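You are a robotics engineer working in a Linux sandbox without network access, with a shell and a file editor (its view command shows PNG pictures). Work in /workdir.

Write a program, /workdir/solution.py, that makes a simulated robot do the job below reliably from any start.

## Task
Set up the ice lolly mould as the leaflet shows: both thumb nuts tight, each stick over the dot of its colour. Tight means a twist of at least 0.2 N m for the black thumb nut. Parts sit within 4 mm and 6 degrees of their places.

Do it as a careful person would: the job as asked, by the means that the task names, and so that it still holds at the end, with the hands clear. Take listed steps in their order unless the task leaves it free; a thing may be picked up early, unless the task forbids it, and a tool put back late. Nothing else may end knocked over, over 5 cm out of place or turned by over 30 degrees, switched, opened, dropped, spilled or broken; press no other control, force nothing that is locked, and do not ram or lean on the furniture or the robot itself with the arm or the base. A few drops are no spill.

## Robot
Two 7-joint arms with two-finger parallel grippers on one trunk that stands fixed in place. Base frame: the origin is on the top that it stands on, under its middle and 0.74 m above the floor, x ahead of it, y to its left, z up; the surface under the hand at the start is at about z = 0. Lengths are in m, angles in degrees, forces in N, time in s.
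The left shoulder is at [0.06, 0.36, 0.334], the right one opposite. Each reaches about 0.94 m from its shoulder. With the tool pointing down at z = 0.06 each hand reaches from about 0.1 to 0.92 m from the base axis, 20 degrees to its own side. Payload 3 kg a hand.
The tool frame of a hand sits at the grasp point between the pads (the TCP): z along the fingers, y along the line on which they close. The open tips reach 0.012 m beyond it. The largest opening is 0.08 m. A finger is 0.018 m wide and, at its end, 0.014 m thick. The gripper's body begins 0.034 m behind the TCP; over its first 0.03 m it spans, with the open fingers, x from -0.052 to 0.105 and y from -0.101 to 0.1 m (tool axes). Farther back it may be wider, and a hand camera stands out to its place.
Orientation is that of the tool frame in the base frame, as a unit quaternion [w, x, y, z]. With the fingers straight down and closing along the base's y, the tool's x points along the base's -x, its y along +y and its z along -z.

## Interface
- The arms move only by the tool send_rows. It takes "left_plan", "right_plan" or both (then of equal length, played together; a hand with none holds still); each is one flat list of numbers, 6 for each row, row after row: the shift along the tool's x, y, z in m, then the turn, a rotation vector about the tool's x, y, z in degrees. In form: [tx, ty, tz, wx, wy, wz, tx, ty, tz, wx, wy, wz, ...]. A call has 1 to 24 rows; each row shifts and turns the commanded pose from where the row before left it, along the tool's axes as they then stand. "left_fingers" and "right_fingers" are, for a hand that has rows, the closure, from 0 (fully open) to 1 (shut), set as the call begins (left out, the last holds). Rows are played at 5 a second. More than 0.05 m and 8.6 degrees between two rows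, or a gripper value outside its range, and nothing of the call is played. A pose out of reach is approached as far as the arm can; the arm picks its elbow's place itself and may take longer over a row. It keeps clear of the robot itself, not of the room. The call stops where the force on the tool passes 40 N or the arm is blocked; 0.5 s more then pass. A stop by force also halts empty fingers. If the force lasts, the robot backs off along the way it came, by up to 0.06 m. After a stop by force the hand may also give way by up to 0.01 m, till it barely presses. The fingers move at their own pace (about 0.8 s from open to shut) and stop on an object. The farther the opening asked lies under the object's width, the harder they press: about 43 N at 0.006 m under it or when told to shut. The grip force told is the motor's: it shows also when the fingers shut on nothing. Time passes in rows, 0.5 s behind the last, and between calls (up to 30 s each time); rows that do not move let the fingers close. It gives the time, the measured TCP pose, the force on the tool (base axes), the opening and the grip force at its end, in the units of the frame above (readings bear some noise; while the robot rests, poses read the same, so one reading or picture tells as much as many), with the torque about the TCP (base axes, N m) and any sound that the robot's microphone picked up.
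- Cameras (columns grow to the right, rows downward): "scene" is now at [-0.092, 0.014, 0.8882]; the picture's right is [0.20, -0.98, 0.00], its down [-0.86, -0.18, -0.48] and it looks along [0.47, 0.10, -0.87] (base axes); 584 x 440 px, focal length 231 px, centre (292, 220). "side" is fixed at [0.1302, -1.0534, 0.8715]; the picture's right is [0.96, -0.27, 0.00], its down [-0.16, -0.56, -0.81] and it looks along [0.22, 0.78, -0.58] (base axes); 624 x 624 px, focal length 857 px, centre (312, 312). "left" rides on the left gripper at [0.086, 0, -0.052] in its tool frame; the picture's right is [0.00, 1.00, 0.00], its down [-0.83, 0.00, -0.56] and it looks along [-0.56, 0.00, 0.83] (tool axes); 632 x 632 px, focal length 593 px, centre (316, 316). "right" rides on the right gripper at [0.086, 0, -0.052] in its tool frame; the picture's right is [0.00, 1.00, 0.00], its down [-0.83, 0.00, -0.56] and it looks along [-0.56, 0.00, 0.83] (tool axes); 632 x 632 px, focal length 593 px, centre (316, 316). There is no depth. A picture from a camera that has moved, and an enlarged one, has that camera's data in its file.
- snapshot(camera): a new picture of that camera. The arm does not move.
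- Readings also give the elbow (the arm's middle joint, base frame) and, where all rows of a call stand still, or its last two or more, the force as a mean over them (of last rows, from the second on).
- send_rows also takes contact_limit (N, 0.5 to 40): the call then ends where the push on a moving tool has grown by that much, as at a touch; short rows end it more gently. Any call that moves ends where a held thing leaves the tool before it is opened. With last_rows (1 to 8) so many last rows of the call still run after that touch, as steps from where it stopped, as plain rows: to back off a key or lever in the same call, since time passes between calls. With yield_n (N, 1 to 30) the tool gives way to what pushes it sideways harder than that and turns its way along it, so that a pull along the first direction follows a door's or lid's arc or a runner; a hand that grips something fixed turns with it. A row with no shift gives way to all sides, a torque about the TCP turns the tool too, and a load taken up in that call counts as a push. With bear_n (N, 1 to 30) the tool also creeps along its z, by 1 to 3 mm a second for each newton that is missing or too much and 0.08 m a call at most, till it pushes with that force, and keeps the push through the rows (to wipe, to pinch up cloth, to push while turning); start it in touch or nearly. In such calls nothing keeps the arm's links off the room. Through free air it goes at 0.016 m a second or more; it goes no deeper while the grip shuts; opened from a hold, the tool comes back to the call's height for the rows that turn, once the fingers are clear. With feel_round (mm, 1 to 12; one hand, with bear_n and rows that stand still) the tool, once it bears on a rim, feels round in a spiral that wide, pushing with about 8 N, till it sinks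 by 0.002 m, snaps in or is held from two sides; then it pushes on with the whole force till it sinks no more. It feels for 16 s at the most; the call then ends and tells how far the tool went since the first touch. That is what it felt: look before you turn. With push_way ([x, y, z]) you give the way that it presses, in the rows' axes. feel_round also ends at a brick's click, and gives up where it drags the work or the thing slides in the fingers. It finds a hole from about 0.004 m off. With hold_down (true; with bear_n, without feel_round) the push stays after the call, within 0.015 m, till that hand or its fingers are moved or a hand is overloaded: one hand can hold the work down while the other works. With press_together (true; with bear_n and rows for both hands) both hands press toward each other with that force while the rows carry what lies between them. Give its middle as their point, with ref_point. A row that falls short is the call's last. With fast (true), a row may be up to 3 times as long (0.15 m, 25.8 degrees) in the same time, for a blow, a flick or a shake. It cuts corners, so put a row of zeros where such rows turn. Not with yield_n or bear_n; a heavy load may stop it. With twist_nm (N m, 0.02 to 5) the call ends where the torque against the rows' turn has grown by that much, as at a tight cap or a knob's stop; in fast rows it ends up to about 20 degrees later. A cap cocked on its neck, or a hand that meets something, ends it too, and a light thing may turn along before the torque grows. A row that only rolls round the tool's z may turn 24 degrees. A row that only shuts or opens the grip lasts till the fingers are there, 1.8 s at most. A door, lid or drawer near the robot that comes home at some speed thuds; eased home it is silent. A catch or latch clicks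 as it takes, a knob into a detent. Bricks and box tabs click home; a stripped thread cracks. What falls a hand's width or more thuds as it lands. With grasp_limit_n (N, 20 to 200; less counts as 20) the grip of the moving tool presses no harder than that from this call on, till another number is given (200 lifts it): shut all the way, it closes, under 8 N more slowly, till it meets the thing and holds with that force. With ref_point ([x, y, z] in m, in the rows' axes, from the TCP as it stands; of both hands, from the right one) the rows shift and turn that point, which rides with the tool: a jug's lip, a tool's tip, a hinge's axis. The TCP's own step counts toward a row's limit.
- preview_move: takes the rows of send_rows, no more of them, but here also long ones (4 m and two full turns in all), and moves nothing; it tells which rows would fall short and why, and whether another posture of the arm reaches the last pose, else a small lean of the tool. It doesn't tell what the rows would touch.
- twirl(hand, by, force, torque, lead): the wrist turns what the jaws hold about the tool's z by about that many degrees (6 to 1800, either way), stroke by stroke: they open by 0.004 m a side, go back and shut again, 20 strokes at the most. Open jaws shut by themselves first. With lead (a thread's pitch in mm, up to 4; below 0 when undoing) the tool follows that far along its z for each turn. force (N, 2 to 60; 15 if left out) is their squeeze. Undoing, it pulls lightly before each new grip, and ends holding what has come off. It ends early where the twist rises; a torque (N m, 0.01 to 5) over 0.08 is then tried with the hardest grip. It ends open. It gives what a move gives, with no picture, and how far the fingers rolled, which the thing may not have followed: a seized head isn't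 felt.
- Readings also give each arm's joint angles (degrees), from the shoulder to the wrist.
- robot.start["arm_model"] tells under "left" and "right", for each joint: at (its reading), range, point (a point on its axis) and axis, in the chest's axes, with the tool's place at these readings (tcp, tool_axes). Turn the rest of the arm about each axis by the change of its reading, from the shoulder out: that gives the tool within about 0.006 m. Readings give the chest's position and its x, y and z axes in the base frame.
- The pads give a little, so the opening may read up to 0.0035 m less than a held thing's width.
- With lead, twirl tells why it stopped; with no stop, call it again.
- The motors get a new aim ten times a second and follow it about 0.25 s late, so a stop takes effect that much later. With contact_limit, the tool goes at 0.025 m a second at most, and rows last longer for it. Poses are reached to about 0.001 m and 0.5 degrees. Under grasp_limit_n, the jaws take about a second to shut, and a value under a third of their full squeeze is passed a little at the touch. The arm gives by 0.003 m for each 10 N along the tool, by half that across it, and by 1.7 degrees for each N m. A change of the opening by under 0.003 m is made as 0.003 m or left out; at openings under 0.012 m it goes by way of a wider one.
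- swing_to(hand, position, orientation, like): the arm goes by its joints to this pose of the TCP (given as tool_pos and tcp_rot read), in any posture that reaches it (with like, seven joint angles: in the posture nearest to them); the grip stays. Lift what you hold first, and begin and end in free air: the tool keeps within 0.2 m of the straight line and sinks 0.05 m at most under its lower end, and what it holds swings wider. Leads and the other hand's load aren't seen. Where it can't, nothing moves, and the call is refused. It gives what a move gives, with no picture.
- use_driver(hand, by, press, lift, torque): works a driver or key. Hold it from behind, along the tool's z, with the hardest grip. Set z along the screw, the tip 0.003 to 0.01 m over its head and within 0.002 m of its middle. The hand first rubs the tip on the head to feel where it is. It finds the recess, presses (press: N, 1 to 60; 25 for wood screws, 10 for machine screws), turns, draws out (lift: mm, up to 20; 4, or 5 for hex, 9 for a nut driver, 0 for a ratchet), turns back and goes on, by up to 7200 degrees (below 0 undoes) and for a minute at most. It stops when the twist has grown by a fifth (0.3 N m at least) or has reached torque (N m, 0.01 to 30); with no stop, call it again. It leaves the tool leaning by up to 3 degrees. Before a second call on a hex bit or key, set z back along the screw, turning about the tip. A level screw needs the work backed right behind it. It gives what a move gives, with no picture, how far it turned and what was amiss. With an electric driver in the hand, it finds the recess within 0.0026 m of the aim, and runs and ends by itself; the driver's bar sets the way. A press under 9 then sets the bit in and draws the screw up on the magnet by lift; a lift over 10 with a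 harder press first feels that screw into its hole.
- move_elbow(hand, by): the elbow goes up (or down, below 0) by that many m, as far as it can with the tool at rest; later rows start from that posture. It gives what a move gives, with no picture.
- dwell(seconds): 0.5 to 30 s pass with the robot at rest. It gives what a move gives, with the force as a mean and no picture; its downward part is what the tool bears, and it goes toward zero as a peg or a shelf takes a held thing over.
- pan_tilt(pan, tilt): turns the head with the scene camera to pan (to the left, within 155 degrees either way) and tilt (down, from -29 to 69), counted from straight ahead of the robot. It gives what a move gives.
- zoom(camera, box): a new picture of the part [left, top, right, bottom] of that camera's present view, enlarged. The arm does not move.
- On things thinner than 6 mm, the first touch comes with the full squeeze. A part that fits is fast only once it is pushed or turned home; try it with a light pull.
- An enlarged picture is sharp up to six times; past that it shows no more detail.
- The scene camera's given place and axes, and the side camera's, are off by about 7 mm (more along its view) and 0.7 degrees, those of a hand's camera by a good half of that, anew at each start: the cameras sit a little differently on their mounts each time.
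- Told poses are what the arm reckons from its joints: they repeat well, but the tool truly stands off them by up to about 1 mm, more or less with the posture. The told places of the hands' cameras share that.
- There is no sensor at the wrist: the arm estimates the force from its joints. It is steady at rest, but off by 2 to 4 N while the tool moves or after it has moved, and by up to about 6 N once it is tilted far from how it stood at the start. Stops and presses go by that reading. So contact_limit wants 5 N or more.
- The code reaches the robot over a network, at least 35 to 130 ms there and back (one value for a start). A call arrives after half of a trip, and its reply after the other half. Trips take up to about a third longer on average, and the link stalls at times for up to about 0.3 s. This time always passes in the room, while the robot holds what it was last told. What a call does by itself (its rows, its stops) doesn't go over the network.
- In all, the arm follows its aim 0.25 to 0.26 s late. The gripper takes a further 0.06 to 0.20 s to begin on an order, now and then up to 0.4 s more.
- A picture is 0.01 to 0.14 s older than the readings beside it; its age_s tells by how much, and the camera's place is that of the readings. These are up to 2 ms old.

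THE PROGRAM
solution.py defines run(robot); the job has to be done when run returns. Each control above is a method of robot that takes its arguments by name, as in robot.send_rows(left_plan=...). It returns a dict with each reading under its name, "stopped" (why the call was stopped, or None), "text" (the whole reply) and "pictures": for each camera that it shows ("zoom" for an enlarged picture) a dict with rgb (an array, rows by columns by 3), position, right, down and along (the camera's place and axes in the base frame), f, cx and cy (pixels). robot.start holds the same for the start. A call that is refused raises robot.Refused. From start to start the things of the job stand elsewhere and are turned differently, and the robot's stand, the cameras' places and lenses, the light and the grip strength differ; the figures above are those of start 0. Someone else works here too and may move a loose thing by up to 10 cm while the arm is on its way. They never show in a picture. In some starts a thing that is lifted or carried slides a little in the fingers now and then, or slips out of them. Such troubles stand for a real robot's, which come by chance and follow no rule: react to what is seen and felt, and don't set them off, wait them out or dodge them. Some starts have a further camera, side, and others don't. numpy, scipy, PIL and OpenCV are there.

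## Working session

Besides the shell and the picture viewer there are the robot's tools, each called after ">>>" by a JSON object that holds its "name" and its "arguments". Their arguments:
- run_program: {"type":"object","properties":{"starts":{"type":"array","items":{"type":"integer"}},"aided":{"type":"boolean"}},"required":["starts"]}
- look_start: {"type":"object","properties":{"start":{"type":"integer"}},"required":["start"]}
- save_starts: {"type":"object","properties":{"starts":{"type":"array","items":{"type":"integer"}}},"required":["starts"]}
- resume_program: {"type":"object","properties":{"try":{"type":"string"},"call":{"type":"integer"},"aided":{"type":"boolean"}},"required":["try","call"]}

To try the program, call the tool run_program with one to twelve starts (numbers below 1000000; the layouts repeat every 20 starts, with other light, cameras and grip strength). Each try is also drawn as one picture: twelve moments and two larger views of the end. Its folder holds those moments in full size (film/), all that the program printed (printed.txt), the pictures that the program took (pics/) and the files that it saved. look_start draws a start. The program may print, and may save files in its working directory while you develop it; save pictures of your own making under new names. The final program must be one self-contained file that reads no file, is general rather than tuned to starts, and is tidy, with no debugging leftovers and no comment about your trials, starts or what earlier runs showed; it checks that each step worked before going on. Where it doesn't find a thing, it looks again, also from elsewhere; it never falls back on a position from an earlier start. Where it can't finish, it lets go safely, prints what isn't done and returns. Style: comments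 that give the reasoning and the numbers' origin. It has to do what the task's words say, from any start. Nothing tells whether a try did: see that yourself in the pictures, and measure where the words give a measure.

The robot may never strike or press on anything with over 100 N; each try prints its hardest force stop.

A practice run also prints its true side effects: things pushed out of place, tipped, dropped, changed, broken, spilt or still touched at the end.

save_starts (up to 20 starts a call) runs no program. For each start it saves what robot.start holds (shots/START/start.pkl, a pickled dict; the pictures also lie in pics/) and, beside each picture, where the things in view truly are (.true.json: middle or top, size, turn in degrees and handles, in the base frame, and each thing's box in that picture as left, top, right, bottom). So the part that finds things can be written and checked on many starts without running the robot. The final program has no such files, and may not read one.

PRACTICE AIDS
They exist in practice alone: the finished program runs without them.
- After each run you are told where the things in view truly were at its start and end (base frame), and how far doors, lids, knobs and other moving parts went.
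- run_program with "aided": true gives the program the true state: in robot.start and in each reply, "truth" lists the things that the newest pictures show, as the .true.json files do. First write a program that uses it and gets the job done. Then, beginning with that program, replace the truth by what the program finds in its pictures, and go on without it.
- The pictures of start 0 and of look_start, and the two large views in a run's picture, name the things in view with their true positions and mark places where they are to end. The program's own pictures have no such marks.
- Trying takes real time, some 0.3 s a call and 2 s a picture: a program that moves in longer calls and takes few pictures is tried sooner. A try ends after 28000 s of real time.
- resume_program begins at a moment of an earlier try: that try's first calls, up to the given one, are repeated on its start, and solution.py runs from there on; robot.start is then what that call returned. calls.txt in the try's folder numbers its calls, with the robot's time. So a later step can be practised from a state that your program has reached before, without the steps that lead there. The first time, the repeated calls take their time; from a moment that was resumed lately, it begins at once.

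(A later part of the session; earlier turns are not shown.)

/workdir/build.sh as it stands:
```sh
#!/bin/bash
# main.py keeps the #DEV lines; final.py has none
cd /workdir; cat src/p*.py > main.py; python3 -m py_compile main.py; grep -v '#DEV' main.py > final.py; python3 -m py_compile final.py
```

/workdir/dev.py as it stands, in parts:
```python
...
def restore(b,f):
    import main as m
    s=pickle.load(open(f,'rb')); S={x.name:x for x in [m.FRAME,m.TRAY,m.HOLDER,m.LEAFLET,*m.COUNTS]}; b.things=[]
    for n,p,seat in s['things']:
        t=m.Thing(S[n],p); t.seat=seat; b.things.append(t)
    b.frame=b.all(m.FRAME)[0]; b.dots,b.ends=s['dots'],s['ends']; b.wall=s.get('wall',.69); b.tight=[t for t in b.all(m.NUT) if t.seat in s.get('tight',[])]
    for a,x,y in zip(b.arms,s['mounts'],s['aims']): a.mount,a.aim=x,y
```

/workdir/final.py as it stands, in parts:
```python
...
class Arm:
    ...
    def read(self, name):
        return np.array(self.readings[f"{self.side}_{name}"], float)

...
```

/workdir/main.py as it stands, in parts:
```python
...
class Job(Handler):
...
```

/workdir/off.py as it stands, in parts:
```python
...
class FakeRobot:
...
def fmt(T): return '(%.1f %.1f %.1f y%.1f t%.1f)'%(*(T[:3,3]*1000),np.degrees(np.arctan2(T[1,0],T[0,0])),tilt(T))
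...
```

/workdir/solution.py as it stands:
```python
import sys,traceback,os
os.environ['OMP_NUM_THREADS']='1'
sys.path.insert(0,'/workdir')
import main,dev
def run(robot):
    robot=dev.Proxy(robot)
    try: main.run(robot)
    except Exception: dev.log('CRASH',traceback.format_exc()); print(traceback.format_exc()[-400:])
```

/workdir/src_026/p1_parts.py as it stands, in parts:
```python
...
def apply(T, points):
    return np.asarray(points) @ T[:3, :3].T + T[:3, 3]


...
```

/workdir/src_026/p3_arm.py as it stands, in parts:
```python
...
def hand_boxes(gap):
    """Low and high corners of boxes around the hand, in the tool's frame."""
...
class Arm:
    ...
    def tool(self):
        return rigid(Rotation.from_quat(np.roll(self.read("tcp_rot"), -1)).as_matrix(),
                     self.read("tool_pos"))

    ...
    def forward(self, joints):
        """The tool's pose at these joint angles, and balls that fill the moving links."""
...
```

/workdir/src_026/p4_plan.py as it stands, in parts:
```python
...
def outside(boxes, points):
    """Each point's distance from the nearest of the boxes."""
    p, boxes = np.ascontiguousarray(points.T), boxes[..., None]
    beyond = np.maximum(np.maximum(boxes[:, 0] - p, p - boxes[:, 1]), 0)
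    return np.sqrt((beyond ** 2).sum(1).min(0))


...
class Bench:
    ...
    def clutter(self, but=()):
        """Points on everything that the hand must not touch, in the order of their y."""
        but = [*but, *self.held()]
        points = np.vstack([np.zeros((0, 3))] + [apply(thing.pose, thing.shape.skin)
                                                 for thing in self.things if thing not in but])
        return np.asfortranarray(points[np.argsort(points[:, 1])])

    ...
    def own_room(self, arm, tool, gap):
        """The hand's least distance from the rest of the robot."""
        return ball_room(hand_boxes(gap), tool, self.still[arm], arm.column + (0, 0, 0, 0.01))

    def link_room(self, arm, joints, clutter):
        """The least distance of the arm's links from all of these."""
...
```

```bash
cd /workdir; ./ln 027_start78 385 460 | cut -c1-200; ls runs/027_start78 | head -30; grep -n "TIGHTEN" runs/027_start78/log.txt
```

```text
#385 707.9 rows l  p[0.3619 0.1602 0.5284] F[2.5 0.0 -2.0] g0.0423/0.1 q[22 -14 2 104 16 121 28]
#387 711.0 swing_to l  p[0.4669 0.5259 0.4494] F[1.8 0.5 0.1] g0.0423/0.0 q[26 -14 -47 110 0 98 14]
#388 713.1 swing_to l  p[0.2366 0.8437 0.3181] F[1.1 -0.5 -0.2] g0.0423/0.1 q[30 -15 -95 116 -15 75 0]
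#389 716.5 swing_to r  p[0.3622 -0.5803 0.528] F[0.6 -1.4 0.2] g0.0393/0.0 q[-25 -12 -1 103 -17 120 -30]
#390 717.3 rows r  p[0.3621 -0.5805 0.5279] F[0.7 -1.4 0.1] g0.0393/0.1 q[-25 -12 -1 102 -17 120 -30]
#392 719.1 swing_to r  p[0.3621 -0.3297 0.529] F[1.7 -1.7 -1.0] g0.0393/0.0 q[2 -21 2 110 3 125 4]
#393 719.9 rows r  p[0.3623 -0.3301 0.5289] F[1.6 -1.5 -1.0] g0.0393/0.0 q[2 -21 2 110 3 125 4]
#395 721.6 swing_to r  p[0.3626 -0.0795 0.5288] F[0.8 -2.5 -0.2] g0.0393/0.0 q[28 -7 4 97 20 118 37]
#396 722.3 rows r  p[0.3625 -0.0796 0.5285] F[1.0 -3.0 -0.3] g0.0393/0.1 q[28 -7 4 98 20 118 37]
review frame (158.7 -134.3 0.0 y3.6 t0.0) (159.4 -133.2 -0.6 y3.8 t0.0) 0.985781990521327
STOCK leaflet(520.0 -133.0 0.0 y0.0 t0.0) frame(159.4 -133.2 0.0 y3.8 t0.0) thumb nut(248.7 -318.5 35.0 y-179.6 t0.0) pink stick(355.1 -366.9 106.8 y-89.4 t2.6) pink stick(435.0 -365.4 106.8 y-88.6 t2
TIGHTEN left 3.4 150 [ 67.  11.  -2. 130.   1.  39.  38.]
#398 733.9 rows l {'lim': 200 'fingers': 0.475} p[0.2367 0.8436 0.318] F[-0.1 1.2 -0.3] g0.0423/0.1 q[30 -15 -95 116 -15 75 0]
#399 736.2 swing_to r  p[0.5004 -0.495 0.4583] F[1.3 -1.1 1.7] g0.0393/0.0 q[28 -11 -45 106 3 97 18]
#400 739.1 swing_to r  p[0.2376 -0.8432 0.3177] F[0.9 -0.1 -1.2] g0.0393/0.0 q[30 -16 -94 116 -16 75 1]
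#401 741.4 swing_to l  p[0.5768 0.4553 0.371] F[-1.1 -1.0 -1.4] g0.0423/0.1 q[36 -8 -45 119 -7 66 10]
#402 744.2 swing_to l  p[0.4183 -0.0407 0.3231] F[0.5 -0.5 -2.1] g0.0423/0.0 q[58 -2 -10 123 0 57 20]
#403 745.4 swing_to l  p[0.2852 -0.1242 0.1737] F[0.9 -2.5 0.6] g0.0423/0.0 q[66 11 -1 130 0 39 39]
#404 746.9 rows l  p[0.2853 -0.1252 0.1739] F[1.2 -1.1 1.1] g0.0423/0.1 q[66 11 0 130 0 39 39]
base guide bar (159.4 -133.2 99.0 y3.8 t0.0) (158.6 -134.7 99.3 y3.9 t0.0) 0.96
base frame (158.6 -134.7 0.0 y3.9 t0.0) (158.6 -133.9 0.6 y3.9 t0.1) 0.83
#406 748.0 rows l  p[0.2839 -0.1255 0.1334] F[-0.6 -0.9 0.0] g0.0423/0.0 q[66 16 0 130 0 34 39]
#407 749.8 rows l {'contact_limit': 8} p[0.2839 -0.125 0.1143] F[0.4 0.3 -0.5] g0.0423/0.0 q[65 18 0 131 0 31 39]
#408 750.6 rows l  p[0.2839 -0.125 0.1145] F[0.4 0.3 -0.5] g0.0423/0.1 q[65 18 0 131 0 31 39]
#409 768.6 twirl l {'by': 150 'torque': 0.32 'lead': 1.25} p[0.2848 -0.1253 0.1144] F[-0.8 -0.3 -2.6] g0.0418/0.1 q[28 23 36 130 -25 34 -98] !! fingers rolled: 150.0 strokes: 3
#410 773.4 rows l  p[0.2852 -0.1256 0.1143] F[1.0 -1.4 -2.4] g0.0418/0.0 q[54 19 11 130 -6 32 43]
#411 792.9 twirl l {'by': 150 'torque': 0.32 'lead': 1.25} p[0.2852 -0.1244 0.1144] F[0.0 -2.0 -1.4] g0.0415/0.0 q[20 26 44 129 -31 36 -105] !! fingers rolled: 150.0 strokes: 4
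#412 798.0 rows l  p[0.2841 -0.125 0.1146] F[-0.1 -0.2 -0.8] g0.0415/0.0 q[49 19 16 131 -9 31 46]
#413 816.9 twirl l {'by': 150 'torque': 0.32 'lead': 1.25} p[0.2845 -0.1247 0.1147] F[0.4 -1.5 -0.4] g0.041/0.1 q[19 26 44 129 -32 36 -93] !! fingers rolled: 150.0 strokes: 3
#414 821.8 rows l  p[0.2845 -0.1248 0.1144] F[1.2 -1.9 -0.1] g0.041/0.1 q[46 19 18 131 -11 31 47]
#415 840.7 twirl l {'by': 150 'torque': 0.32 'lead': 1.25} p[0.2838 -0.1246 0.1146] F[-0.8 0.7 -2.3] g0.041/0.1 q[19 26 45 129 -32 35 -93] !! fingers rolled: 150.0 strokes: 3
#416 845.5 rows l  p[0.2843 -0.125 0.1141] F[0.7 -1.0 0.1] g0.041/0.0 q[47 19 18 131 -12 31 48]
#417 862.6 twirl l {'by': 150 'torque': 0.32 'lead': 1.25} p[0.2848 -0.1242 0.1144] F[0.9 -0.7 -1.6] g0.0418/0.0 q[34 21 30 130 -20 32 -17] !! fingers rolled: 126.0 strokes: 3 stopped: the twist at th
#418 864.0 rows l  p[0.2844 -0.1238 0.1542] F[0.0 -0.7 -2.1] g0.0418/0.1 q[31 16 33 130 -14 37 -21]
#419 864.8 rows l  p[0.2843 -0.124 0.154] F[-0.1 -0.7 -2.0] g0.0418/0.0 q[31 16 33 130 -14 37 -21]
base guide bar (158.6 -133.9 99.0 y3.9 t0.0) (158.3 -133.9 99.2 y3.7 t0.1) 0.92
base frame (158.3 -133.9 0.0 y3.7 t0.0) (158.4 -133.1 0.5 y3.6 t0.0) 0.86
#421 867.5 rows l  p[0.2837 -0.1255 0.1349] F[1.1 -0.6 -2.4] g0.0418/0.1 q[43 17 22 131 -11 34 46]
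#422 869.1 rows l {'contact_limit': 8} p[0.2841 -0.1249 0.1142] F[2.7 -1.3 -0.6] g0.0418/0.1 q[44 20 20 130 -13 32 48]
#423 869.9 rows l  p[0.2841 -0.1249 0.1145] F[2.7 -1.3 -0.6] g0.0418/0.1 q[44 20 20 130 -13 32 48]
#424 871.8 rows l {'lim': 26 'fingers': 1.0} p[0.2844 -0.1246 0.1144] F[2.9 -0.9 0.1] g0.0262/22.6 q[44 20 20 130 -13 32 48]
#425 872.6 rows l  p[0.2843 -0.1245 0.1145] F[1.8 0.1 -0.2] g0.0262/22.2 q[43 20 21 130 -14 32 43]
WRENCH 5 0.0262 22.2 0.14
#426 873.4 rows l  p[0.2844 -0.1245 0.1145] F[0.8 -1.1 -1.6] g0.026/21.4 q[42 20 22 130 -14 32 38]
WRENCH 10 0.026 21.4 0.02
#427 874.1 rows l  p[0.2844 -0.1245 0.1145] F[-0.1 -1.6 -0.1] g0.0255/19.6 q[41 20 23 130 -15 32 34]
WRENCH 15 0.0255 19.6 0.01
#428 874.9 rows l  p[0.2844 -0.1245 0.1145] F[0.6 -0.6 -1.4] g0.0248/19.7 q[40 20 24 130 -15 32 29]
WRENCH 20 0.0248 19.7 -0.1
#429 875.7 rows l  p[0.2845 -0.1246 0.1146] F[2.7 -0.3 -1.1] g0.0248/19.6 q[40 20 24 130 -16 32 25]
WRENCH 25 0.0248 19.6 0.21
#430 876.6 rows l  p[0.2844 -0.1244 0.1145] F[0.8 3.5 -0.4] g0.0255/22.8 q[39 20 25 130 -16 32 20]
WRENCH 30 0.0255 22.8 0.2
#431 877.3 rows l  p[0.2846 -0.1245 0.1146] F[1.1 0.6 -1.4] g0.026/25.1 q[38 21 26 130 -17 32 16]
WRENCH 35 0.026 25.1 0.17
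#432 878.6 rows l  p[0.2845 -0.1244 0.1146] F[1.2 2.9 0.2] g0.0262/22.4 q[37 21 27 130 -18 33 11]
WRENCH 40 0.0262 22.4 0.04
#433 879.6 rows l {'lim': 200 'fingers': 0.475} p[0.284 -0.1248 0.1146] F[0.1 -1.2 -0.3] g0.0423/0.1 q[37 21 27 130 -18 33 11]
#434 881.0 rows l  p[0.2842 -0.1246 0.1546] F[0.5 -1.8 -2.3] g0.0423/0.0 q[35 15 30 130 -13 37 8]
#435 881.8 rows l  p[0.2842 -0.1246 0.1543] F[0.5 -1.8 -2.4] g0.0423/0.1 q[35 15 30 130 -13 37 8]
base guide bar (158.4 -133.1 99.0 y3.6 t0.0) (159.0 -134.6 98.9 y3.7 t0.0) 0.98
base frame (159.0 -134.6 0.0 y3.7 t0.0) (158.9 -133.2 0.7 y3.5 t0.0) 0.82
sits thumb nut (0.5 -0.0 0.4 y-1.7 t2.1) 1.3 0.98
PLAN thumb nut left 0.9 4.5 0 0 0 (0.0 0.0 -13.0 y30.0 t0.0) (248.7 -318.5 35.0 y-179.6 t0.0)
#437 885.4 rows l {'lim': 200 'fingers': 0.475} p[0.2842 -0.1246 0.1543] F[0.5 -1.8 -2.4] g0.0423/0.0 q[35 15 30 130 -13 37 8]
#438 888.1 swing_to l  p[0.2485 -0.3186 0.1635] F[1.5 -1.1 -0.5] g0.0423/0.1 q[74 38 1 89 -1 54 -74]
#439 888.9 rows l  p[0.2486 -0.3185 0.1637] F[1.7 -0.5 -1.3] g0.0423/0.0 q[73 38 1 89 -1 53 -74]
see thumb nut (248.7 -318.5 35.0 y-179.6 t0.0) (248.7 -318.3 35.1 y179.1 t0.0) 0.76 True
#441 890.4 rows l  p[0.2485 -0.3184 0.0691] F[0.2 -1.1 0.4] g0.0423/0.0 q[73 47 2 88 -2 45 -75]
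#442 891.2 rows l  p[0.2486 -0.318 0.0691] F[-0.2 -1.3 0.1] g0.0423/0.1 q[73 47 2 88 -2 45 -75]
see thumb nut (248.7 -318.3 35.1 y179.1 t0.0) (248.8 -318.4 35.2 y177.7 t0.0) 0.76 True
 both (248.8 -318.4 35.2 y178.9 t0.0)
#444 893.7 rows l {'contact_limit': 8} p[0.2486 -0.318 0.0341] F[0.1 -0.9 -1.3] g0.0423/0.1 q[72 51 2 87 -3 42 -75]
#445 894.9 rows l {'lim': 200 'fingers': 1.0} p[0.2486 -0.3181 0.0343] F[0.2 -1.0 -1.2] g0.0245/37.7 q[72 51 2 87 -3 42 -75]
#446 896.0 rows l  p[0.2482 -0.3177 0.0637] F[1.4 -0.7 -1.4] g0.0245/38.6 q[73 47 2 88 -2 44 -76]
#447 897.4 rows l  p[0.2484 -0.318 0.1637] F[-0.9 -1.1 -1.7] g0.0245/38.2 q[72 38 3 89 -2 53 -74]
#448 900.0 swing_to l  p[0.259 -0.1899 0.2634] F[-0.2 -1.7 -0.7] g0.0245/37.9 q[39 29 43 95 -31 88 -32]
#449 902.0 swing_to l  p[0.0937 -0.1409 0.1853] F[1.8 -1.4 -2.3] g0.0245/38.3 q[4 48 86 132 -58 61 9]
#450 903.2 rows l  p[0.0336 -0.1409 0.1644] F[0.8 -1.4 -1.4] g0.0245/38.1 q[13 47 82 132 -59 58 16]
#451 904.0 rows l  p[0.0336 -0.1408 0.1645] F[0.6 -1.4 -1.5] g0.0245/38.0 q[13 47 82 132 -59 58 16]
held thumb nut [-1.1 -0.2 -0.4] [ 0.2 -0.3 -0. ] 0.67
base guide bar (158.9 -133.2 99.0 y3.5 t0.0) (158.7 -133.9 99.0 y3.9 t0.1) 0.94
base frame (158.7 -133.9 0.0 y3.9 t0.0) (158.9 -133.7 -0.3 y3.6 t0.1) 0.88
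miss [ 0.36  1.06 36.69]
#453 905.3 rows l  p[0.0331 -0.1413 0.1274] F[0.2 -1.0 -1.3] g0.0245/38.1 q[17 49 76 132 -64 55 18]
#454 906.1 rows l  p[0.0333 -0.1412 0.1275] F[0.2 -0.9 -1.4] g0.0245/37.9 q[17 49 76 132 -64 55 18]
held thumb nut [-1.2 -0.2 -0.3] [ 0.1 -0.  -0.1] 0.83
base guide bar (158.9 -133.7 99.0 y3.6 t0.0) (158.6 -133.5 99.5 y4.0 t0.2) 0.86
base frame (158.6 -133.5 0.0 y4.0 t0.0) (158.9 -133.5 -0.2 y3.6 t0.3) 0.81
miss [0.06 0.73 0.54]
#456 907.0 rows l  p[0.0333 -0.1423 0.1284] F[0.0 -1.5 -1.3] g0.0245/37.5 q[17 49 76 131 -63 56 18]
#457 907.8 rows l  p[0.0334 -0.1423 0.1284] F[0.0 -1.5 -1.4] g0.0245/37.6 q[17 49 76 131 -63 56 18]
held thumb nut [-1.3 -0.2 -0.2] [ 0.  -0.4 -0. ] 0.78
base guide bar (158.9 -133.5 99.0 y3.6 t0.0) (158.7 -133.5 99.5 y4.0 t0.2) 0.87
base frame (158.7 -133.5 0.0 y4.0 t0.0) (158.9 -133.4 -0.1 y3.6 t0.3) 0.86
miss [0.03 0.36 0.21]
#459 909.9 rows l {'contact_limit': 6} p[0.0334 -0.142 0.1207] F[-1.8 -0.2 -0.9] g0.0245/37.5 q[18 50 74 131 -64 55 19] !! stopped in row 5 (left hand)
entry (0 0) 4.5
lowered (0.0 0.0 -0.5 y0.4 t0.1)
#460 910.9 rows l {'lim': 200 'fingers': 0.562} p[0.0335 -0.142 0.1207] F[-1.1 -0.5 -0.5] g0.0355/0.0 q[18 50 74 131 -64 55 19]
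calls.txt
film
film.png
log.txt
pics
printed.txt
snap0007_survey.pkl
snap0010_survey.pkl
snap0013_survey.pkl
snap0016_survey.pkl
snap0021_survey.pkl
snap0024_survey.pkl
snap0027_survey.pkl
snap0030_survey.pkl
snap0033_survey.pkl
snap0037_survey.pkl
snap0040_survey.pkl
snap0047_survey.pkl
snap0050_survey.pkl
snap0054_survey.pkl
snap0059_survey.pkl
snap0064_cup.pkl
snap0067_cup.pkl
snap0074_cup.pkl
snap0077_cup.pkl
snap0084_cup.pkl
snap0088_cup.pkl
snap0091_cup.pkl
snap0098_cup.pkl
snap0101_cup.pkl
430:TIGHTEN left 3.4 150 [ 66.  11.  -1. 130.   0.  39.  -6.]
550:TIGHTEN left 3.4 150 [ 67.  11.  -2. 130.   1.  39.  38.]
654:TIGHTEN left 11.4 150 [ 11.  51.  85. 132. -62.  62.  18.]
```

```bash
cd /workdir && cat off.py t4.py | head -90; ls runs/027_start78/state*; ./ln 027_start78 335 355 | cut -c1-170; ls runs/027_start78/film
```

```text
"""offline helpers"""
import pickle,glob,time,sys,re
from main import *
import main
np.set_printoptions(precision=3,suppress=True,linewidth=170)
def sub(f,a,b):
    s=open(f).read(); assert s.count(a)>=1,(f,a); open(f,'w').write(s.replace(a,b))
class FakeRobot:
    Refused=Exception
    def __init__(s,run): s.start=pickle.load(open(f'{run}/start.pkl','rb'))
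def load(b,f):
    r=pickle.load(open(f,'rb')); h=r['hand']; b.arms[0].readings.update(r['read'])
    v=View(list(r['pictures'].values())[0],{'left':b.arms[0],'right':b.arms[1]}.get(h)); v.truth=r.get('truth'); v.file=f; v.raw=list(r['pictures'].values())[0]['rgb']; return v
def views(b,run,tag): return [load(b,f) for f in sorted(glob.glob(f'{run}/snap*_{tag}.pkl'))]
def fmt(T): return '(%.1f %.1f %.1f y%.1f t%.1f)'%(*(T[:3,3]*1000),np.degrees(np.arctan2(T[1,0],T[0,0])),tilt(T))
def draw(v,items,scale=1,blockers=()):
    im=cv2.resize(v.raw,None,fx=scale,fy=scale,interpolation=cv2.INTER_CUBIC)
    for sh,T in items:
        p,w=v.edges(sh,T,blockers)
        for u in (v.project(apply(T,p))+0.5)*scale-0.5: cv2.circle(im,tuple(np.rint(u).astype(int).tolist()),0 if scale<2 else 1,(255,0,0),-1)
    return im[::-1,::-1].copy() if v.arm else im
def show(ims,cols=3,f='v/a.png'):
    h=max(i.shape[0] for i in ims); w=max(i.shape[1] for i in ims); M=np.zeros((h*((len(ims)+cols-1)//cols),w*cols,3),'u1')
    for k,i in enumerate(ims): M[k//cols*h:k//cols*h+i.shape[0],k%cols*w:k%cols*w+i.shape[1]]=i
    cv2.imwrite(f,M[...,::-1])
def terr(T,truth,name):
    d=[np.array(t['centre'][:2])-T[:2,3] for t in truth if t['name'].endswith(name)]
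    return round(1000*min(map(norm,d)),1) if d else None
def resurvey(run):
    """repeat the survey's reckoning on the saved pictures of a run"""
    b=Job(FakeRobot(run)); A=views(b,run,'survey')+views(b,run,'scene')+views(b,run,'frame'); sc=[v for v in A if not v.arm][0]; A=[v for v in A if v.arm]
    V=[v for v in A if v.tool[2,3]>.45]
    b.things=[Thing(LEAFLET,find_leaflet(sc,V))]
    b.frame=Thing(FRAME,level(best_fit(FRAME,V,pose(),UNCALIBRATED,b.blockers()),0)); b.things.append(b.frame); W=[]
    for a in b.arms[::-1]:
        L=[v for v in A if v.arm is a and v not in V]+[None]*4; b.view_of=lambda *x:L.pop(0)
        W+=b.calibrate(a,[v for v in V if v.arm is a],0)
    b.read_dots(W)
    b.ends=b.table_ends(V); b.find_boards(V); return b,V,sc
import dev
def at(run,n):
    """job state as last saved before call n, and the view of call n"""
    run=glob.glob(f'runs/{run:03d}_*')[0] if isinstance(run,int) else run
    b=Job(FakeRobot(run)); dev.restore(b,[f for f in sorted(glob.glob(run+'/state*')) if int(f[-8:-4])<=n][-1])
    return b,load(b,glob.glob(f'{run}/snap{n:04d}_*')[0])
# offline: is there a direct plan for each step of each layout?
from off import *
import json
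def world(s):
    class R: Refused=Exception; start=pickle.load(open(f'shots/{s}/start.pkl','rb'))
    b=Job(R); T=json.load(open(f'shots/{s}/pics/000_scene.true.json'))['things']
    g=lambda n:[t for t in T if t['name'].endswith(n)]
    P=lambda t,z:pose(*t['centre'][:2],z,t['yaw'])
    b.frame=Thing(FRAME,P(g('frame')[0],0)); bar=P(g('bar')[0],.038); tray=bar@pose(0,.09,-.018,-90)
    cy=tray[1,3]+0.3
    b.things=[b.frame,Thing(BAR,bar),Thing(TRAY,tray),Thing(LEAFLET,pose(.533,cy,0)),Thing(HOLDER,pose(.345,cy+.33,.02))]
    b.things+=[Thing(CUP,P(t,t['foot_top_z'][1])) for t in g('cup') if t['tilt']<10]+[Thing(NUT,tray@pose(x,-.085,.015)) for x in (-.08,0)]
    b.things+=[Thing(STICKS[c],tray@pose(x,y,.086)) for (x,y),c in zip(TRAY_SLOTS,'yellow yellow pink pink green green'.split())]
    if s==17: b.things.append(Thing(CUP,pose(.171,.469,0,-179)@RESTS[CUP][1]))
    b.dots=[COLOURS[k] for k in (0,1,2,0,2,1)]; b.ends=(cy-.65,cy+.65); b.wall=.634 if s==16 else .685; return b
if __name__=='__main__':
  for s in map(int,sys.argv[1:]):
    b=world(s); t=time.time(); out=[]
    for sh,n in COUNTS.items():
        for _ in range(n):
            p=b.plan(sh)
            if not p:
                out.append('['+sh.name+' NONE]')
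                if b.loose(sh): th=b.loose(sh)[0]; i,seat,_=b.seats(sh)[0]; th.seat=i; th.pose=b.frame.pose@seat
                continue
            c,th,up,down,i,deep=p; th.seat=i; th.pose=raised(down.where,-0.008*(sh is NUT))
            out.append('%s%.0f/%.1f'%(up.arm.side[0],180-tilt(up.grip.tool),c))
        out.append('|')
    print(s,*out,'%.0fs'%(time.time()-t),flush=True)
runs/027_start78/state0059.pkl
runs/027_start78/state0084.pkl
runs/027_start78/state0108.pkl
runs/027_start78/state0132.pkl
runs/027_start78/state0156.pkl
runs/027_start78/state0181.pkl
runs/027_start78/state0210.pkl
runs/027_start78/state0240.pkl
runs/027_start78/state0274.pkl
runs/027_start78/state0303.pkl
runs/027_start78/state0397.pkl
runs/027_start78/state0436.pkl
runs/027_start78/state0464.pkl
runs/027_start78/state0554.pkl
runs/027_start78/state0587.pkl
runs/027_start78/state0611.pkl
runs/027_start78/state0650.pkl
runs/027_start78/state0680.pkl
runs/027_start78/state0705.pkl
runs/027_start78/state0733.pkl
#335 597.8 rows l  p[0.2851 -0.1255 0.1142] F[3.4 -0.6 0.3] g0.0262/22.7 q[33 22 31 130 -20 33 -6]
WRENCH 15 0.0262 22.7 0.05
#336 598.5 rows l  p[0.2852 -0.1255 0.1142] F[2.7 0.0 -0.9] g0.0262/22.8 q[32 22 32 130 -21 33 -11]
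WRENCH 20 0.0262 22.8 0.08
#337 599.3 rows l  p[0.2852 -0.1255 0.1142] F[2.8 -1.3 -0.6] g0.0262/22.7 q[31 22 33 130 -22 34 -15]
WRENCH 25 0.0262 22.7 0.03
#338 600.1 rows l  p[0.2853 -0.1255 0.1142] F[3.6 -1.9 -0.3] g0.0262/23.1 q[30 23 34 130 -23 34 -20]
WRENCH 30 0.0262 23.1 0.0
#339 600.9 rows l  p[0.2853 -0.1255 0.1142] F[3.5 -1.4 -0.2] g0.0262/22.7 q[29 23 35 130 -23 34 -24]
WRENCH 35 0.0262 22.7 -0.09
#340 601.6 rows l  p[0.2854 -0.1256 0.1141] F[2.7 -2.0 -0.5] g0.0262/23.5 q[28 23 36 129 -24 34 -29]
WRENCH 40 0.0262 23.5 0.0
#341 602.4 rows l  p[0.2854 -0.1256 0.1141] F[2.7 -0.5 -1.0] g0.0262/22.9 q[27 23 36 129 -25 34 -34]
WRENCH 45 0.0262 22.9 -0.07
#342 603.4 rows l {'lim': 200 'fingers': 0.475} p[0.2844 -0.1256 0.114] F[0.0 -0.6 -0.9] g0.0423/0.1 q[28 23 36 129 -25 34 -33]
#343 605.2 rows l  p[0.2842 -0.1261 0.1143] F[0.6 -0.8 -0.5] g0.0423/0.0 q[36 21 28 130 -19 32 8]
#344 607.2 rows l {'lim': 26 'fingers': 1.0} p[0.2849 -0.1259 0.1146] F[4.1 -1.2 0.6] g0.0262/22.5 q[36 21 28 130 -19 32 7]
#345 607.9 rows l  p[0.2849 -0.1259 0.1146] F[3.9 -0.7 0.3] g0.0262/22.5 q[35 21 29 130 -19 33 3]
WRENCH 5 0.0262 22.5 -0.13
#346 608.7 rows l  p[0.2849 -0.1259 0.1146] F[4.3 0.3 -0.2] g0.0262/22.9 q[34 22 30 130 -20 33 -2]
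WRENCH 10 0.0262 22.9 -0.18
#347 609.5 rows l  p[0.2849 -0.1259 0.1146] F[3.8 -0.6 0.1] g0.0262/22.2 q[33 22 31 130 -21 33 -6]
WRENCH 15 0.0262 22.2 -0.24
#348 610.3 rows l  p[0.285 -0.1259 0.1146] F[3.5 -1.6 -0.5] g0.0262/22.6 q[32 22 32 130 -21 33 -11]
WRENCH 20 0.0262 22.6 -0.15
#349 611.0 rows l  p[0.285 -0.1259 0.1145] F[2.4 -1.4 -0.3] g0.0262/22.2 q[31 22 33 130 -22 33 -16]
WRENCH 25 0.0262 22.2 -0.1
#350 611.8 rows l  p[0.285 -0.1259 0.1145] F[3.2 -3.7 -1.4] g0.0262/22.0 q[30 22 34 130 -23 33 -20]
WRENCH 30 0.0262 22.0 -0.12
#351 612.6 rows l  p[0.285 -0.1259 0.1145] F[5.9 -2.3 -0.8] g0.0262/22.7 q[29 23 34 130 -23 33 -25]
WRENCH 35 0.0262 22.7 -0.12
#352 613.4 rows l  p[0.285 -0.1259 0.1145] F[4.0 -4.5 -1.8] g0.0262/22.6 q[28 23 35 130 -24 34 -29]
WRENCH 40 0.0262 22.6 -0.08
#353 614.1 rows l  p[0.2851 -0.1259 0.1145] F[4.2 -2.4 -1.6] g0.0262/22.1 q[28 23 36 130 -25 34 -34]
WRENCH 45 0.0262 22.1 -0.15
#354 615.1 rows l {'lim': 200 'fingers': 0.475} p[0.2841 -0.1258 0.1142] F[0.1 -1.8 -1.6] g0.0423/0.1 q[28 23 36 130 -25 34 -34]
#355 616.5 rows l  p[0.2843 -0.1257 0.1539] F[1.0 0.0 -2.4] g0.0423/0.1 q[24 18 40 130 -19 38 -38]
00_0s.png
01_29s.png
02_85s.png
03_153s.png
04_218s.png
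05_338s.png
06_470s.png
07_744s.png
08_885s.png
09_1055s.png
10_1315s.png
11_1535s.png
```

```bash
cd /workdir && export OMP_NUM_THREADS=1 && cat > t7.py <<'E'
from off import *
run='runs/027_start78'
b=Job(FakeRobot(run)); dev.restore(b,run+'/state0303.pkl')
L=b.arms[0]
for q in ([14,29,50,129,-38,38,-110],[10,32,54,128,-41,40,-128],[37,21,28,130,-18,33,6]):
    q=np.array(q,float); tool,links=L.forward(q)
    print(q,tool[:3,3],'toolx',tool[:3,0])
    for t in b.things:
        pts=apply(t.pose,t.shape.skin)
        dl=(cdist(links[:,:3],pts)-links[:,3:]).min(); dh=outside(hand_boxes(.026),apply(inv(tool),pts)).min()
        if min(dl,dh)<.06: print('  ',t.shape.name,fmt(t.pose),round(dl,3),round(dh,3))
    print('  own',b.own_room(L,tool,.026),b.link_room(L,q,b.clutter()))
E
python t7.py; grep -n "^  #371" -A3 runs/027_start78/log.txt | cut -c1-700; grep -n "^  #30[3-9]\|^  #31[0-9]\|^  #32[0-9]" runs/027_start78/log.txt | grep twirl | cut -c1-330
```

```text
[  14.   29.   50.  129.  -38.   38. -110.] [ 0.279 -0.123  0.113] toolx [ 0.928 -0.373  0.002]
   frame (159.8 -134.3 0.0 y3.5 t0.0) 0.122 0.007
   cup (213.7 -131.0 91.0 y3.5 t0.0) 0.149 0.036
   cup (249.6 -128.8 91.0 y3.5 t0.0) 0.143 0.01
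   guide bar (159.8 -134.3 99.0 y3.5 t0.0) 0.134 0.002
   thumb nut (285.6 -126.6 122.0 y3.5 t0.0) 0.111 0.0
  own 0.13261750114352167 0.1767252350209102
[  10.   32.   54.  128.  -41.   40. -128.] [ 0.281 -0.126  0.114] toolx [ 0.751 -0.66  -0.01 ]
   frame (159.8 -134.3 0.0 y3.5 t0.0) 0.123 0.005
   cup (213.7 -131.0 91.0 y3.5 t0.0) 0.151 0.032
   cup (249.6 -128.8 91.0 y3.5 t0.0) 0.144 0.011
   guide bar (159.8 -134.3 99.0 y3.5 t0.0) 0.135 0.003
   thumb nut (285.6 -126.6 122.0 y3.5 t0.0) 0.112 0.0
  own 0.1346959165756999 0.18049517298189277
[ 37.  21.  28. 130. -18.  33.   6.] [ 0.276 -0.128  0.114] toolx [-0.297  0.955  0.007]
   frame (159.8 -134.3 0.0 y3.5 t0.0) 0.123 0.0
   cup (177.8 -133.2 91.0 y3.5 t0.0) 0.162 0.057
   cup (213.7 -131.0 91.0 y3.5 t0.0) 0.15 0.024
   cup (249.6 -128.8 91.0 y3.5 t0.0) 0.144 0.011
   guide bar (159.8 -134.3 99.0 y3.5 t0.0) 0.135 0.003
   thumb nut (285.6 -126.6 122.0 y3.5 t0.0) 0.112 0.0
  own 0.12928750073788453 0.161619220036246
522:  #371 693.7 (998) twirl l {'by': 150, 'torque': 0.32, 'lead': 1.25} p[0.2842, -0.1248, 0.1147] F[2.0, 2.1, 2.3] g0.0262/18.2 q[14, 29, 50, 129, -38, 38, -110] !! stopped: the force on the tool passed its limit at 40 N (the readings are from after the stop); the commanded pose is now the measured one fingers rolled: 107.0 strokes: 2
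523-  #372 694.6 (1000) send_rows l {'grasp_limit_n': 200, 'fingers': 0.475} p[0.283, -0.1247, 0.1136] F[0.9, 0.0, -1.4] g0.0423/0.2 q[14, 29, 50, 129, -38, 38, -109]
524-TROUBLE the thumb nut could not be turned: the force on the tool passed its limit at 40 N (the readings are from after the stop); the commanded pose is now the measured one
525-  #374 696.1 (1001) send_rows l  p[0.2833, -0.1243, 0.1481] F[2.0, -1.0, -1.1] g0.0423/0.0 q[10, 25, 55, 129, -32, 41, -113]
440:  #311 492.6 (693) twirl l {'by': 150, 'torque': 0.32, 'lead': 1.25} p[0.2849, -0.1272, 0.114] F[1.2, -1.6, -0.6] g0.0405/0.1 q[26, 24, 38, 129, -26, 34, -139] !! fingers rolled: 150.0 strokes: 2
442:  #313 505.5 (710) twirl l {'by': 150, 'torque': 0.32, 'lead': 1.25} p[0.2852, -0.1267, 0.1133] F[1.7, -1.3, -1.0] g0.0415/0.1 q[18, 27, 45, 129, -33, 36, -134] !! fingers rolled: 150.0 strokes: 2
444:  #315 519.0 (729) twirl l {'by': 150, 'torque': 0.32, 'lead': 1.25} p[0.285, -0.1263, 0.1127] F[1.7, -1.0, -0.3] g0.042/0.0 q[15, 29, 49, 128, -37, 38, -132] !! fingers rolled: 150.0 strokes: 2
446:  #317 531.8 (747) twirl l {'by': 150, 'torque': 0.32, 'lead': 1.25} p[0.2849, -0.1253, 0.1144] F[1.2, -0.2, -0.9] g0.0405/0.1 q[12, 30, 51, 128, -39, 39, -130] !! fingers rolled: 150.0 strokes: 2
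448:  #319 545.3 (766) twirl l {'by': 150, 'torque': 0.32, 'lead': 1.25} p[0.2846, -0.1254, 0.1139] F[0.3, 1.1, -1.5] g0.0408/0.0 q[12, 30, 52, 128, -39, 38, -130] !! fingers rolled: 150.0 strokes: 2
450:  #321 558.3 (784) twirl l {'by': 150, 'torque': 0.32, 'lead': 1.25} p[0.2841, -0.1252, 0.1136] F[0.3, -0.5, -0.7] g0.0415/0.2 q[12, 30, 52, 128, -40, 39, -130] !! fingers rolled: 150.0 strokes: 2
452:  #323 571.3 (804) twirl l {'by': 150, 'torque': 0.32, 'lead': 1.25} p[0.2846, -0.1253, 0.1135] F[-0.3, -2.8, -0.5] g0.0385/0.2 q[12, 31, 52, 128, -40, 39, -130] !! fingers rolled: 150.0 strokes: 2
454:  #325 584.3 (823) twirl l {'by': 150, 'torque': 0.32, 'lead': 1.25} p[0.2844, -0.1262, 0.1132] F[1.0, -0.3, -2.5] g0.041/0.0 q[12, 31, 52, 128, -40, 39, -129] !! fingers rolled: 150.0 strokes: 2
```

```bash
cd /workdir && cat sn; ./sn 027_start78 357 405 420
```

```text
#!/usr/bin/env python3
"""sn RUN n n n : raw snapshots, upright, in v/a.png"""
import sys,os; sys.path.insert(0,'/workdir')
from off import *
ims=[]; S=int(os.environ.get('S',420))
for n in sys.argv[2:]:
    r=pickle.load(open(glob.glob(f'runs/{sys.argv[1]}/snap{int(n):04d}_*')[0],'rb'))
    im=cv2.resize(list(r['pictures'].values())[0]['rgb'][::-1,::-1],(S,S),interpolation=cv2.INTER_AREA); cv2.putText(im,n,(2,14),0,.5,(255,0,0)); ims.append(im)
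show(ims,int(os.environ.get('C',3)))
```

View /workdir/v/a.png

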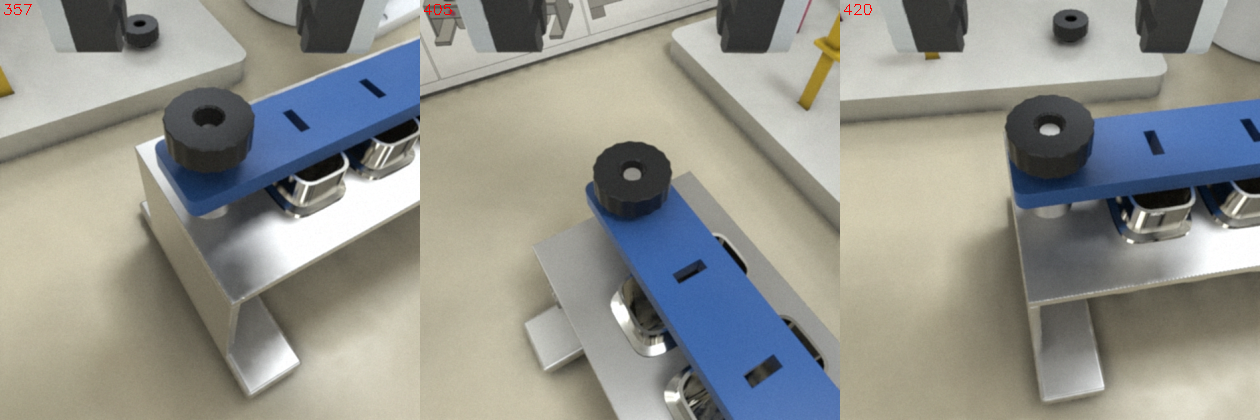

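```bash
cd /workdir; cat > t8.py <<'E'
import glob,sys,numpy as np
T=[]
for f in sorted(glob.glob(f'runs/{sys.argv[1]}_*/log.txt')):
    seq=[];out=[]
    for l in open(f):
        if l.startswith('WRENCH'):
            r,g,F,t=map(float,l.split()[1:])
            if r==5: seq=[]
            seq.append((g,F,t))
        if l.startswith('sits thumb') and seq:
            s=np.array(seq); i=s[:,0].argmin(); out.append('gap %.1f->%.1f F%.0f tq%s'%(s[i,0]*1e3,s[-1,0]*1e3,s[i:,1].max(),s[i:,2].tolist())); T+=s[i:,2].tolist(); seq=[]
    print(f[9:16],*out,sep=' | ')
print(np.mean(T),np.std(T))
E
python t8.py 027
```

```text
start60 | gap 25.9->26.2 F28 tq[0.19, 0.19] | gap 24.8->26.2 F26 tq[0.23, 0.48, 0.52, 0.4, 0.35]
start62 | gap 24.6->26.2 F25 tq[0.27, 0.4, 0.53, 0.42, 0.39, 0.3, 0.3] | gap 24.6->26.2 F26 tq[0.47, 0.38, 0.32, 0.28]
start63 | gap 24.6->26.2 F27 tq[0.48, 0.21, 0.42, 0.12, 0.17] | gap 26.2->26.2 F26 tq[0.2]
start64 | gap 24.7->25.8 F23 tq[0.53, 0.35, 0.29] | gap 25.1->26.2 F23 tq[0.48, 0.27, 0.31]
start65 | gap 24.8->26.1 F22 tq[0.15, 0.72, 0.54, 0.39, 0.3] | gap 24.8->26.1 F22 tq[0.12, 0.36, 0.73, 0.45, 0.38]
start68 | gap 24.5->26.2 F26 tq[0.12, 0.27, 0.53, 0.48, 0.3, 0.33, 0.32] | gap 24.8->26.2 F28 tq[0.43, 0.48, 0.33, 0.54, 0.4, 0.47]
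start69 | gap 24.4->26.0 F27 tq[0.15, 0.49, 0.53, 0.56, 0.39, 0.35, 0.44] | gap 24.7->26.3 F27 tq[0.31, 0.54, 0.56, 0.69, 0.14, 0.32]
start70 | gap 24.7->26.2 F22 tq[0.13, -0.04, -0.1, 0.04] | gap 24.7->26.2 F23 tq[0.07, -0.1, 0.02, 0.01]
start71 | gap 26.4->26.4 F23 tq[0.35] | gap 26.0->26.0 F23 tq[0.41]
start76 | gap 24.6->26.0 F23 tq[0.34, 0.48, 0.51, 0.4, 0.34] | gap 26.2->26.2 F23 tq[0.2]
start77 | gap 24.5->26.2 F24 tq[0.38, 0.21, 0.25, 0.12] | gap 24.7->26.2 F24 tq[0.49, 0.44, 0.54, 0.34, 0.23]
start78 | gap 24.8->26.2 F25 tq[-0.1, 0.21, 0.2, 0.17, 0.04] | gap 24.5->26.0 F25 tq[0.43, 0.32, 0.18, 0.18]
0.32549999999999996 0.17367426406926273
```

```bash
cd /workdir && for s in 71 63 70; do echo "== $s"; grep -n -B22 "^sits thumb" runs/027_start$s/log.txt | grep -E "twirl|WRENCH|n': 26|sits" | sed 's/^[0-9]*[-:] *//; s/ ([0-9]*)//; s/send_rows//; s/{.*}//; s/, / /g; s/; the comm.*//' | cut -c1-230; done
```

```text
== 71
sits thumb nut (0.1 -0.1 0.2 y-1.4 t1.1) 0.6 0.95
WRENCH 20 0.0252 23.6 0.14
WRENCH 25 0.0246 23.5 -0.06
WRENCH 30 0.0246 23.4 0.6
WRENCH 35 0.0246 23.3 0.61
WRENCH 40 0.0254 22.6 0.41
WRENCH 45 0.0258 22.8 0.33
#475 848.5  l  p[0.1523 -0.1672 0.114] F[1.2 -1.6 -1.0] g0.026/22.6 q[41 24 38 130 -26 34 -21]
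WRENCH 5 0.0264 22.7 0.35
sits thumb nut (-0.4 -0.1 0.6 y0.3 t2.3) 1.2 0.94
sits thumb nut (0.6 0.3 2.5 y-0.3 t0.7) 2.8 0.95
WRENCH 20 0.026 22.7 0.2
WRENCH 25 0.0254 22.9 -0.01
WRENCH 30 0.0246 23.3 0.15
WRENCH 35 0.0246 22.7 0.43
WRENCH 40 0.0248 23.0 0.49
WRENCH 45 0.0256 23.3 0.4
#672 1204.3  l  p[0.3656 -0.0344 0.1137] F[-1.4 0.0 0.1] g0.0254/22.8 q[14 18 36 137 -21 30 -20]
WRENCH 5 0.026 23.0 0.41
sits thumb nut (-0.0 -0.1 0.8 y-0.7 t2.2) 1.4 0.8
sits green stick (-0.1 0.8 -1.5 y0.5 t0.2) 1.8 1.0
sits thumb nut (-0.2 -0.1 0.1 y0.2 t0.4) 0.3 0.89
sits pink stick (-0.7 0.5 -0.0 y-0.4 t0.4) 0.9 0.92
sits pink stick (-0.3 -1.0 0.1 y-0.6 t0.3) 1.2 0.99
sits yellow stick (-0.9 -0.5 0.4 y0.1 t0.3) 1.2 1.0
sits yellow stick (-0.2 -0.1 0.1 y-0.2 t0.3) 0.3 0.99
sits green stick (-1.0 0.7 0.3 y-0.5 t0.5) 1.5 0.98
sits green stick (-0.6 -1.0 -0.1 y-0.4 t0.3) 1.3 0.99
sits thumb nut (0.4 -0.2 0.1 y-0.1 t1.1) 0.5 0.99
== 63
sits thumb nut (0.8 0.2 1.0 y0.3 t2.0) 1.9 0.93
WRENCH 5 0.0259 23.4 0.06
WRENCH 10 0.0254 21.9 -0.02
WRENCH 15 0.0248 20.2 0.24
WRENCH 20 0.0246 22.5 0.48
WRENCH 25 0.0246 22.7 0.21
WRENCH 30 0.0251 24.7 0.42
WRENCH 35 0.0259 26.4 0.12
WRENCH 40 0.0262 26.9 0.17
sits thumb nut (0.2 0.0 0.7 y-0.3 t2.7) 1.4 0.96
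sits thumb nut (0.2 -0.0 0.7 y-0.3 t1.7) 1.3 0.83
WRENCH 20 0.0254 23.4 -0.13
WRENCH 25 0.0246 20.9 -0.12
WRENCH 30 0.0246 20.8 0.25
WRENCH 35 0.0248 22.0 0.35
WRENCH 40 0.0254 23.5 0.17
WRENCH 45 0.0259 24.5 0.22
#558 1204.1  r  p[0.098 -0.018 0.1138] F[-0.3 -2.0 5.9] g0.0259/23.6 q[62 -6 23 166 7 19 -102]
WRENCH 5 0.0262 25.8 0.2
sits thumb nut (-0.2 0.4 0.9 y0.3 t2.0) 1.4 0.84
sits green stick (-0.7 0.4 -0.2 y0.1 t0.4) 0.9 1.0
sits thumb nut (0.5 0.0 -0.1 y0.8 t0.8) 0.7 0.95
sits thumb nut (-0.0 0.1 0.4 y-0.3 t0.9) 0.7 0.92
== 70
sits thumb nut (-0.2 0.1 -0.1 y0.3 t2.0) 0.6 0.96
#365 689.8  r  p[0.1498 0.0255 0.1145] F[-0.4 1.9 -1.4] g0.0245/20.7 q[48 2 28 157 -2 22 -120]
WRENCH 5 0.0247 21.6 0.13
WRENCH 10 0.0255 20.3 -0.04
WRENCH 15 0.0258 22.2 -0.1
WRENCH 20 0.0262 20.5 0.04
sits thumb nut (-0.0 -0.1 0.9 y-1.1 t1.8) 1.5 0.92
sits thumb nut (0.0 -0.0 -0.3 y-0.3 t1.8) 0.8 0.99
WRENCH 10 0.0262 21.0 -0.27
WRENCH 15 0.026 19.9 -0.2
WRENCH 20 0.0256 18.8 -0.36
WRENCH 25 0.0249 18.6 -0.06
WRENCH 30 0.0247 18.6 0.07
WRENCH 35 0.0251 22.6 -0.1
WRENCH 40 0.0258 21.2 0.02
WRENCH 45 0.0262 22.1 0.01
sits thumb nut (0.9 0.2 0.5 y-0.9 t1.7) 1.4 0.98
sits green stick (0.6 -0.7 0.3 y0.1 t0.2) 1.0 1.0
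sits thumb nut (0.2 0.1 0.3 y0.3 t1.6) 0.7 0.96
sits thumb nut (-0.1 0.1 0.3 y-0.1 t0.9) 0.6 0.92
```

```bash
cd /workdir && ./build.sh; cp final.py solution.py && python -c "import ast;ast.parse(open('solution.py').read())" && grep -n "DEV\|log(\|save(\|import" solution.py; (python -m pyflakes solution.py || true)
```

```text
9:import contextlib
10:import functools
11:import itertools
13:import cv2
14:import numpy as np
15:from numpy.linalg import inv, norm
16:from scipy.optimize import linear_sum_assignment
17:from scipy.spatial.distance import cdist
18:from scipy.spatial.transform import Rotation
python3.13: No module named pyflakes
```

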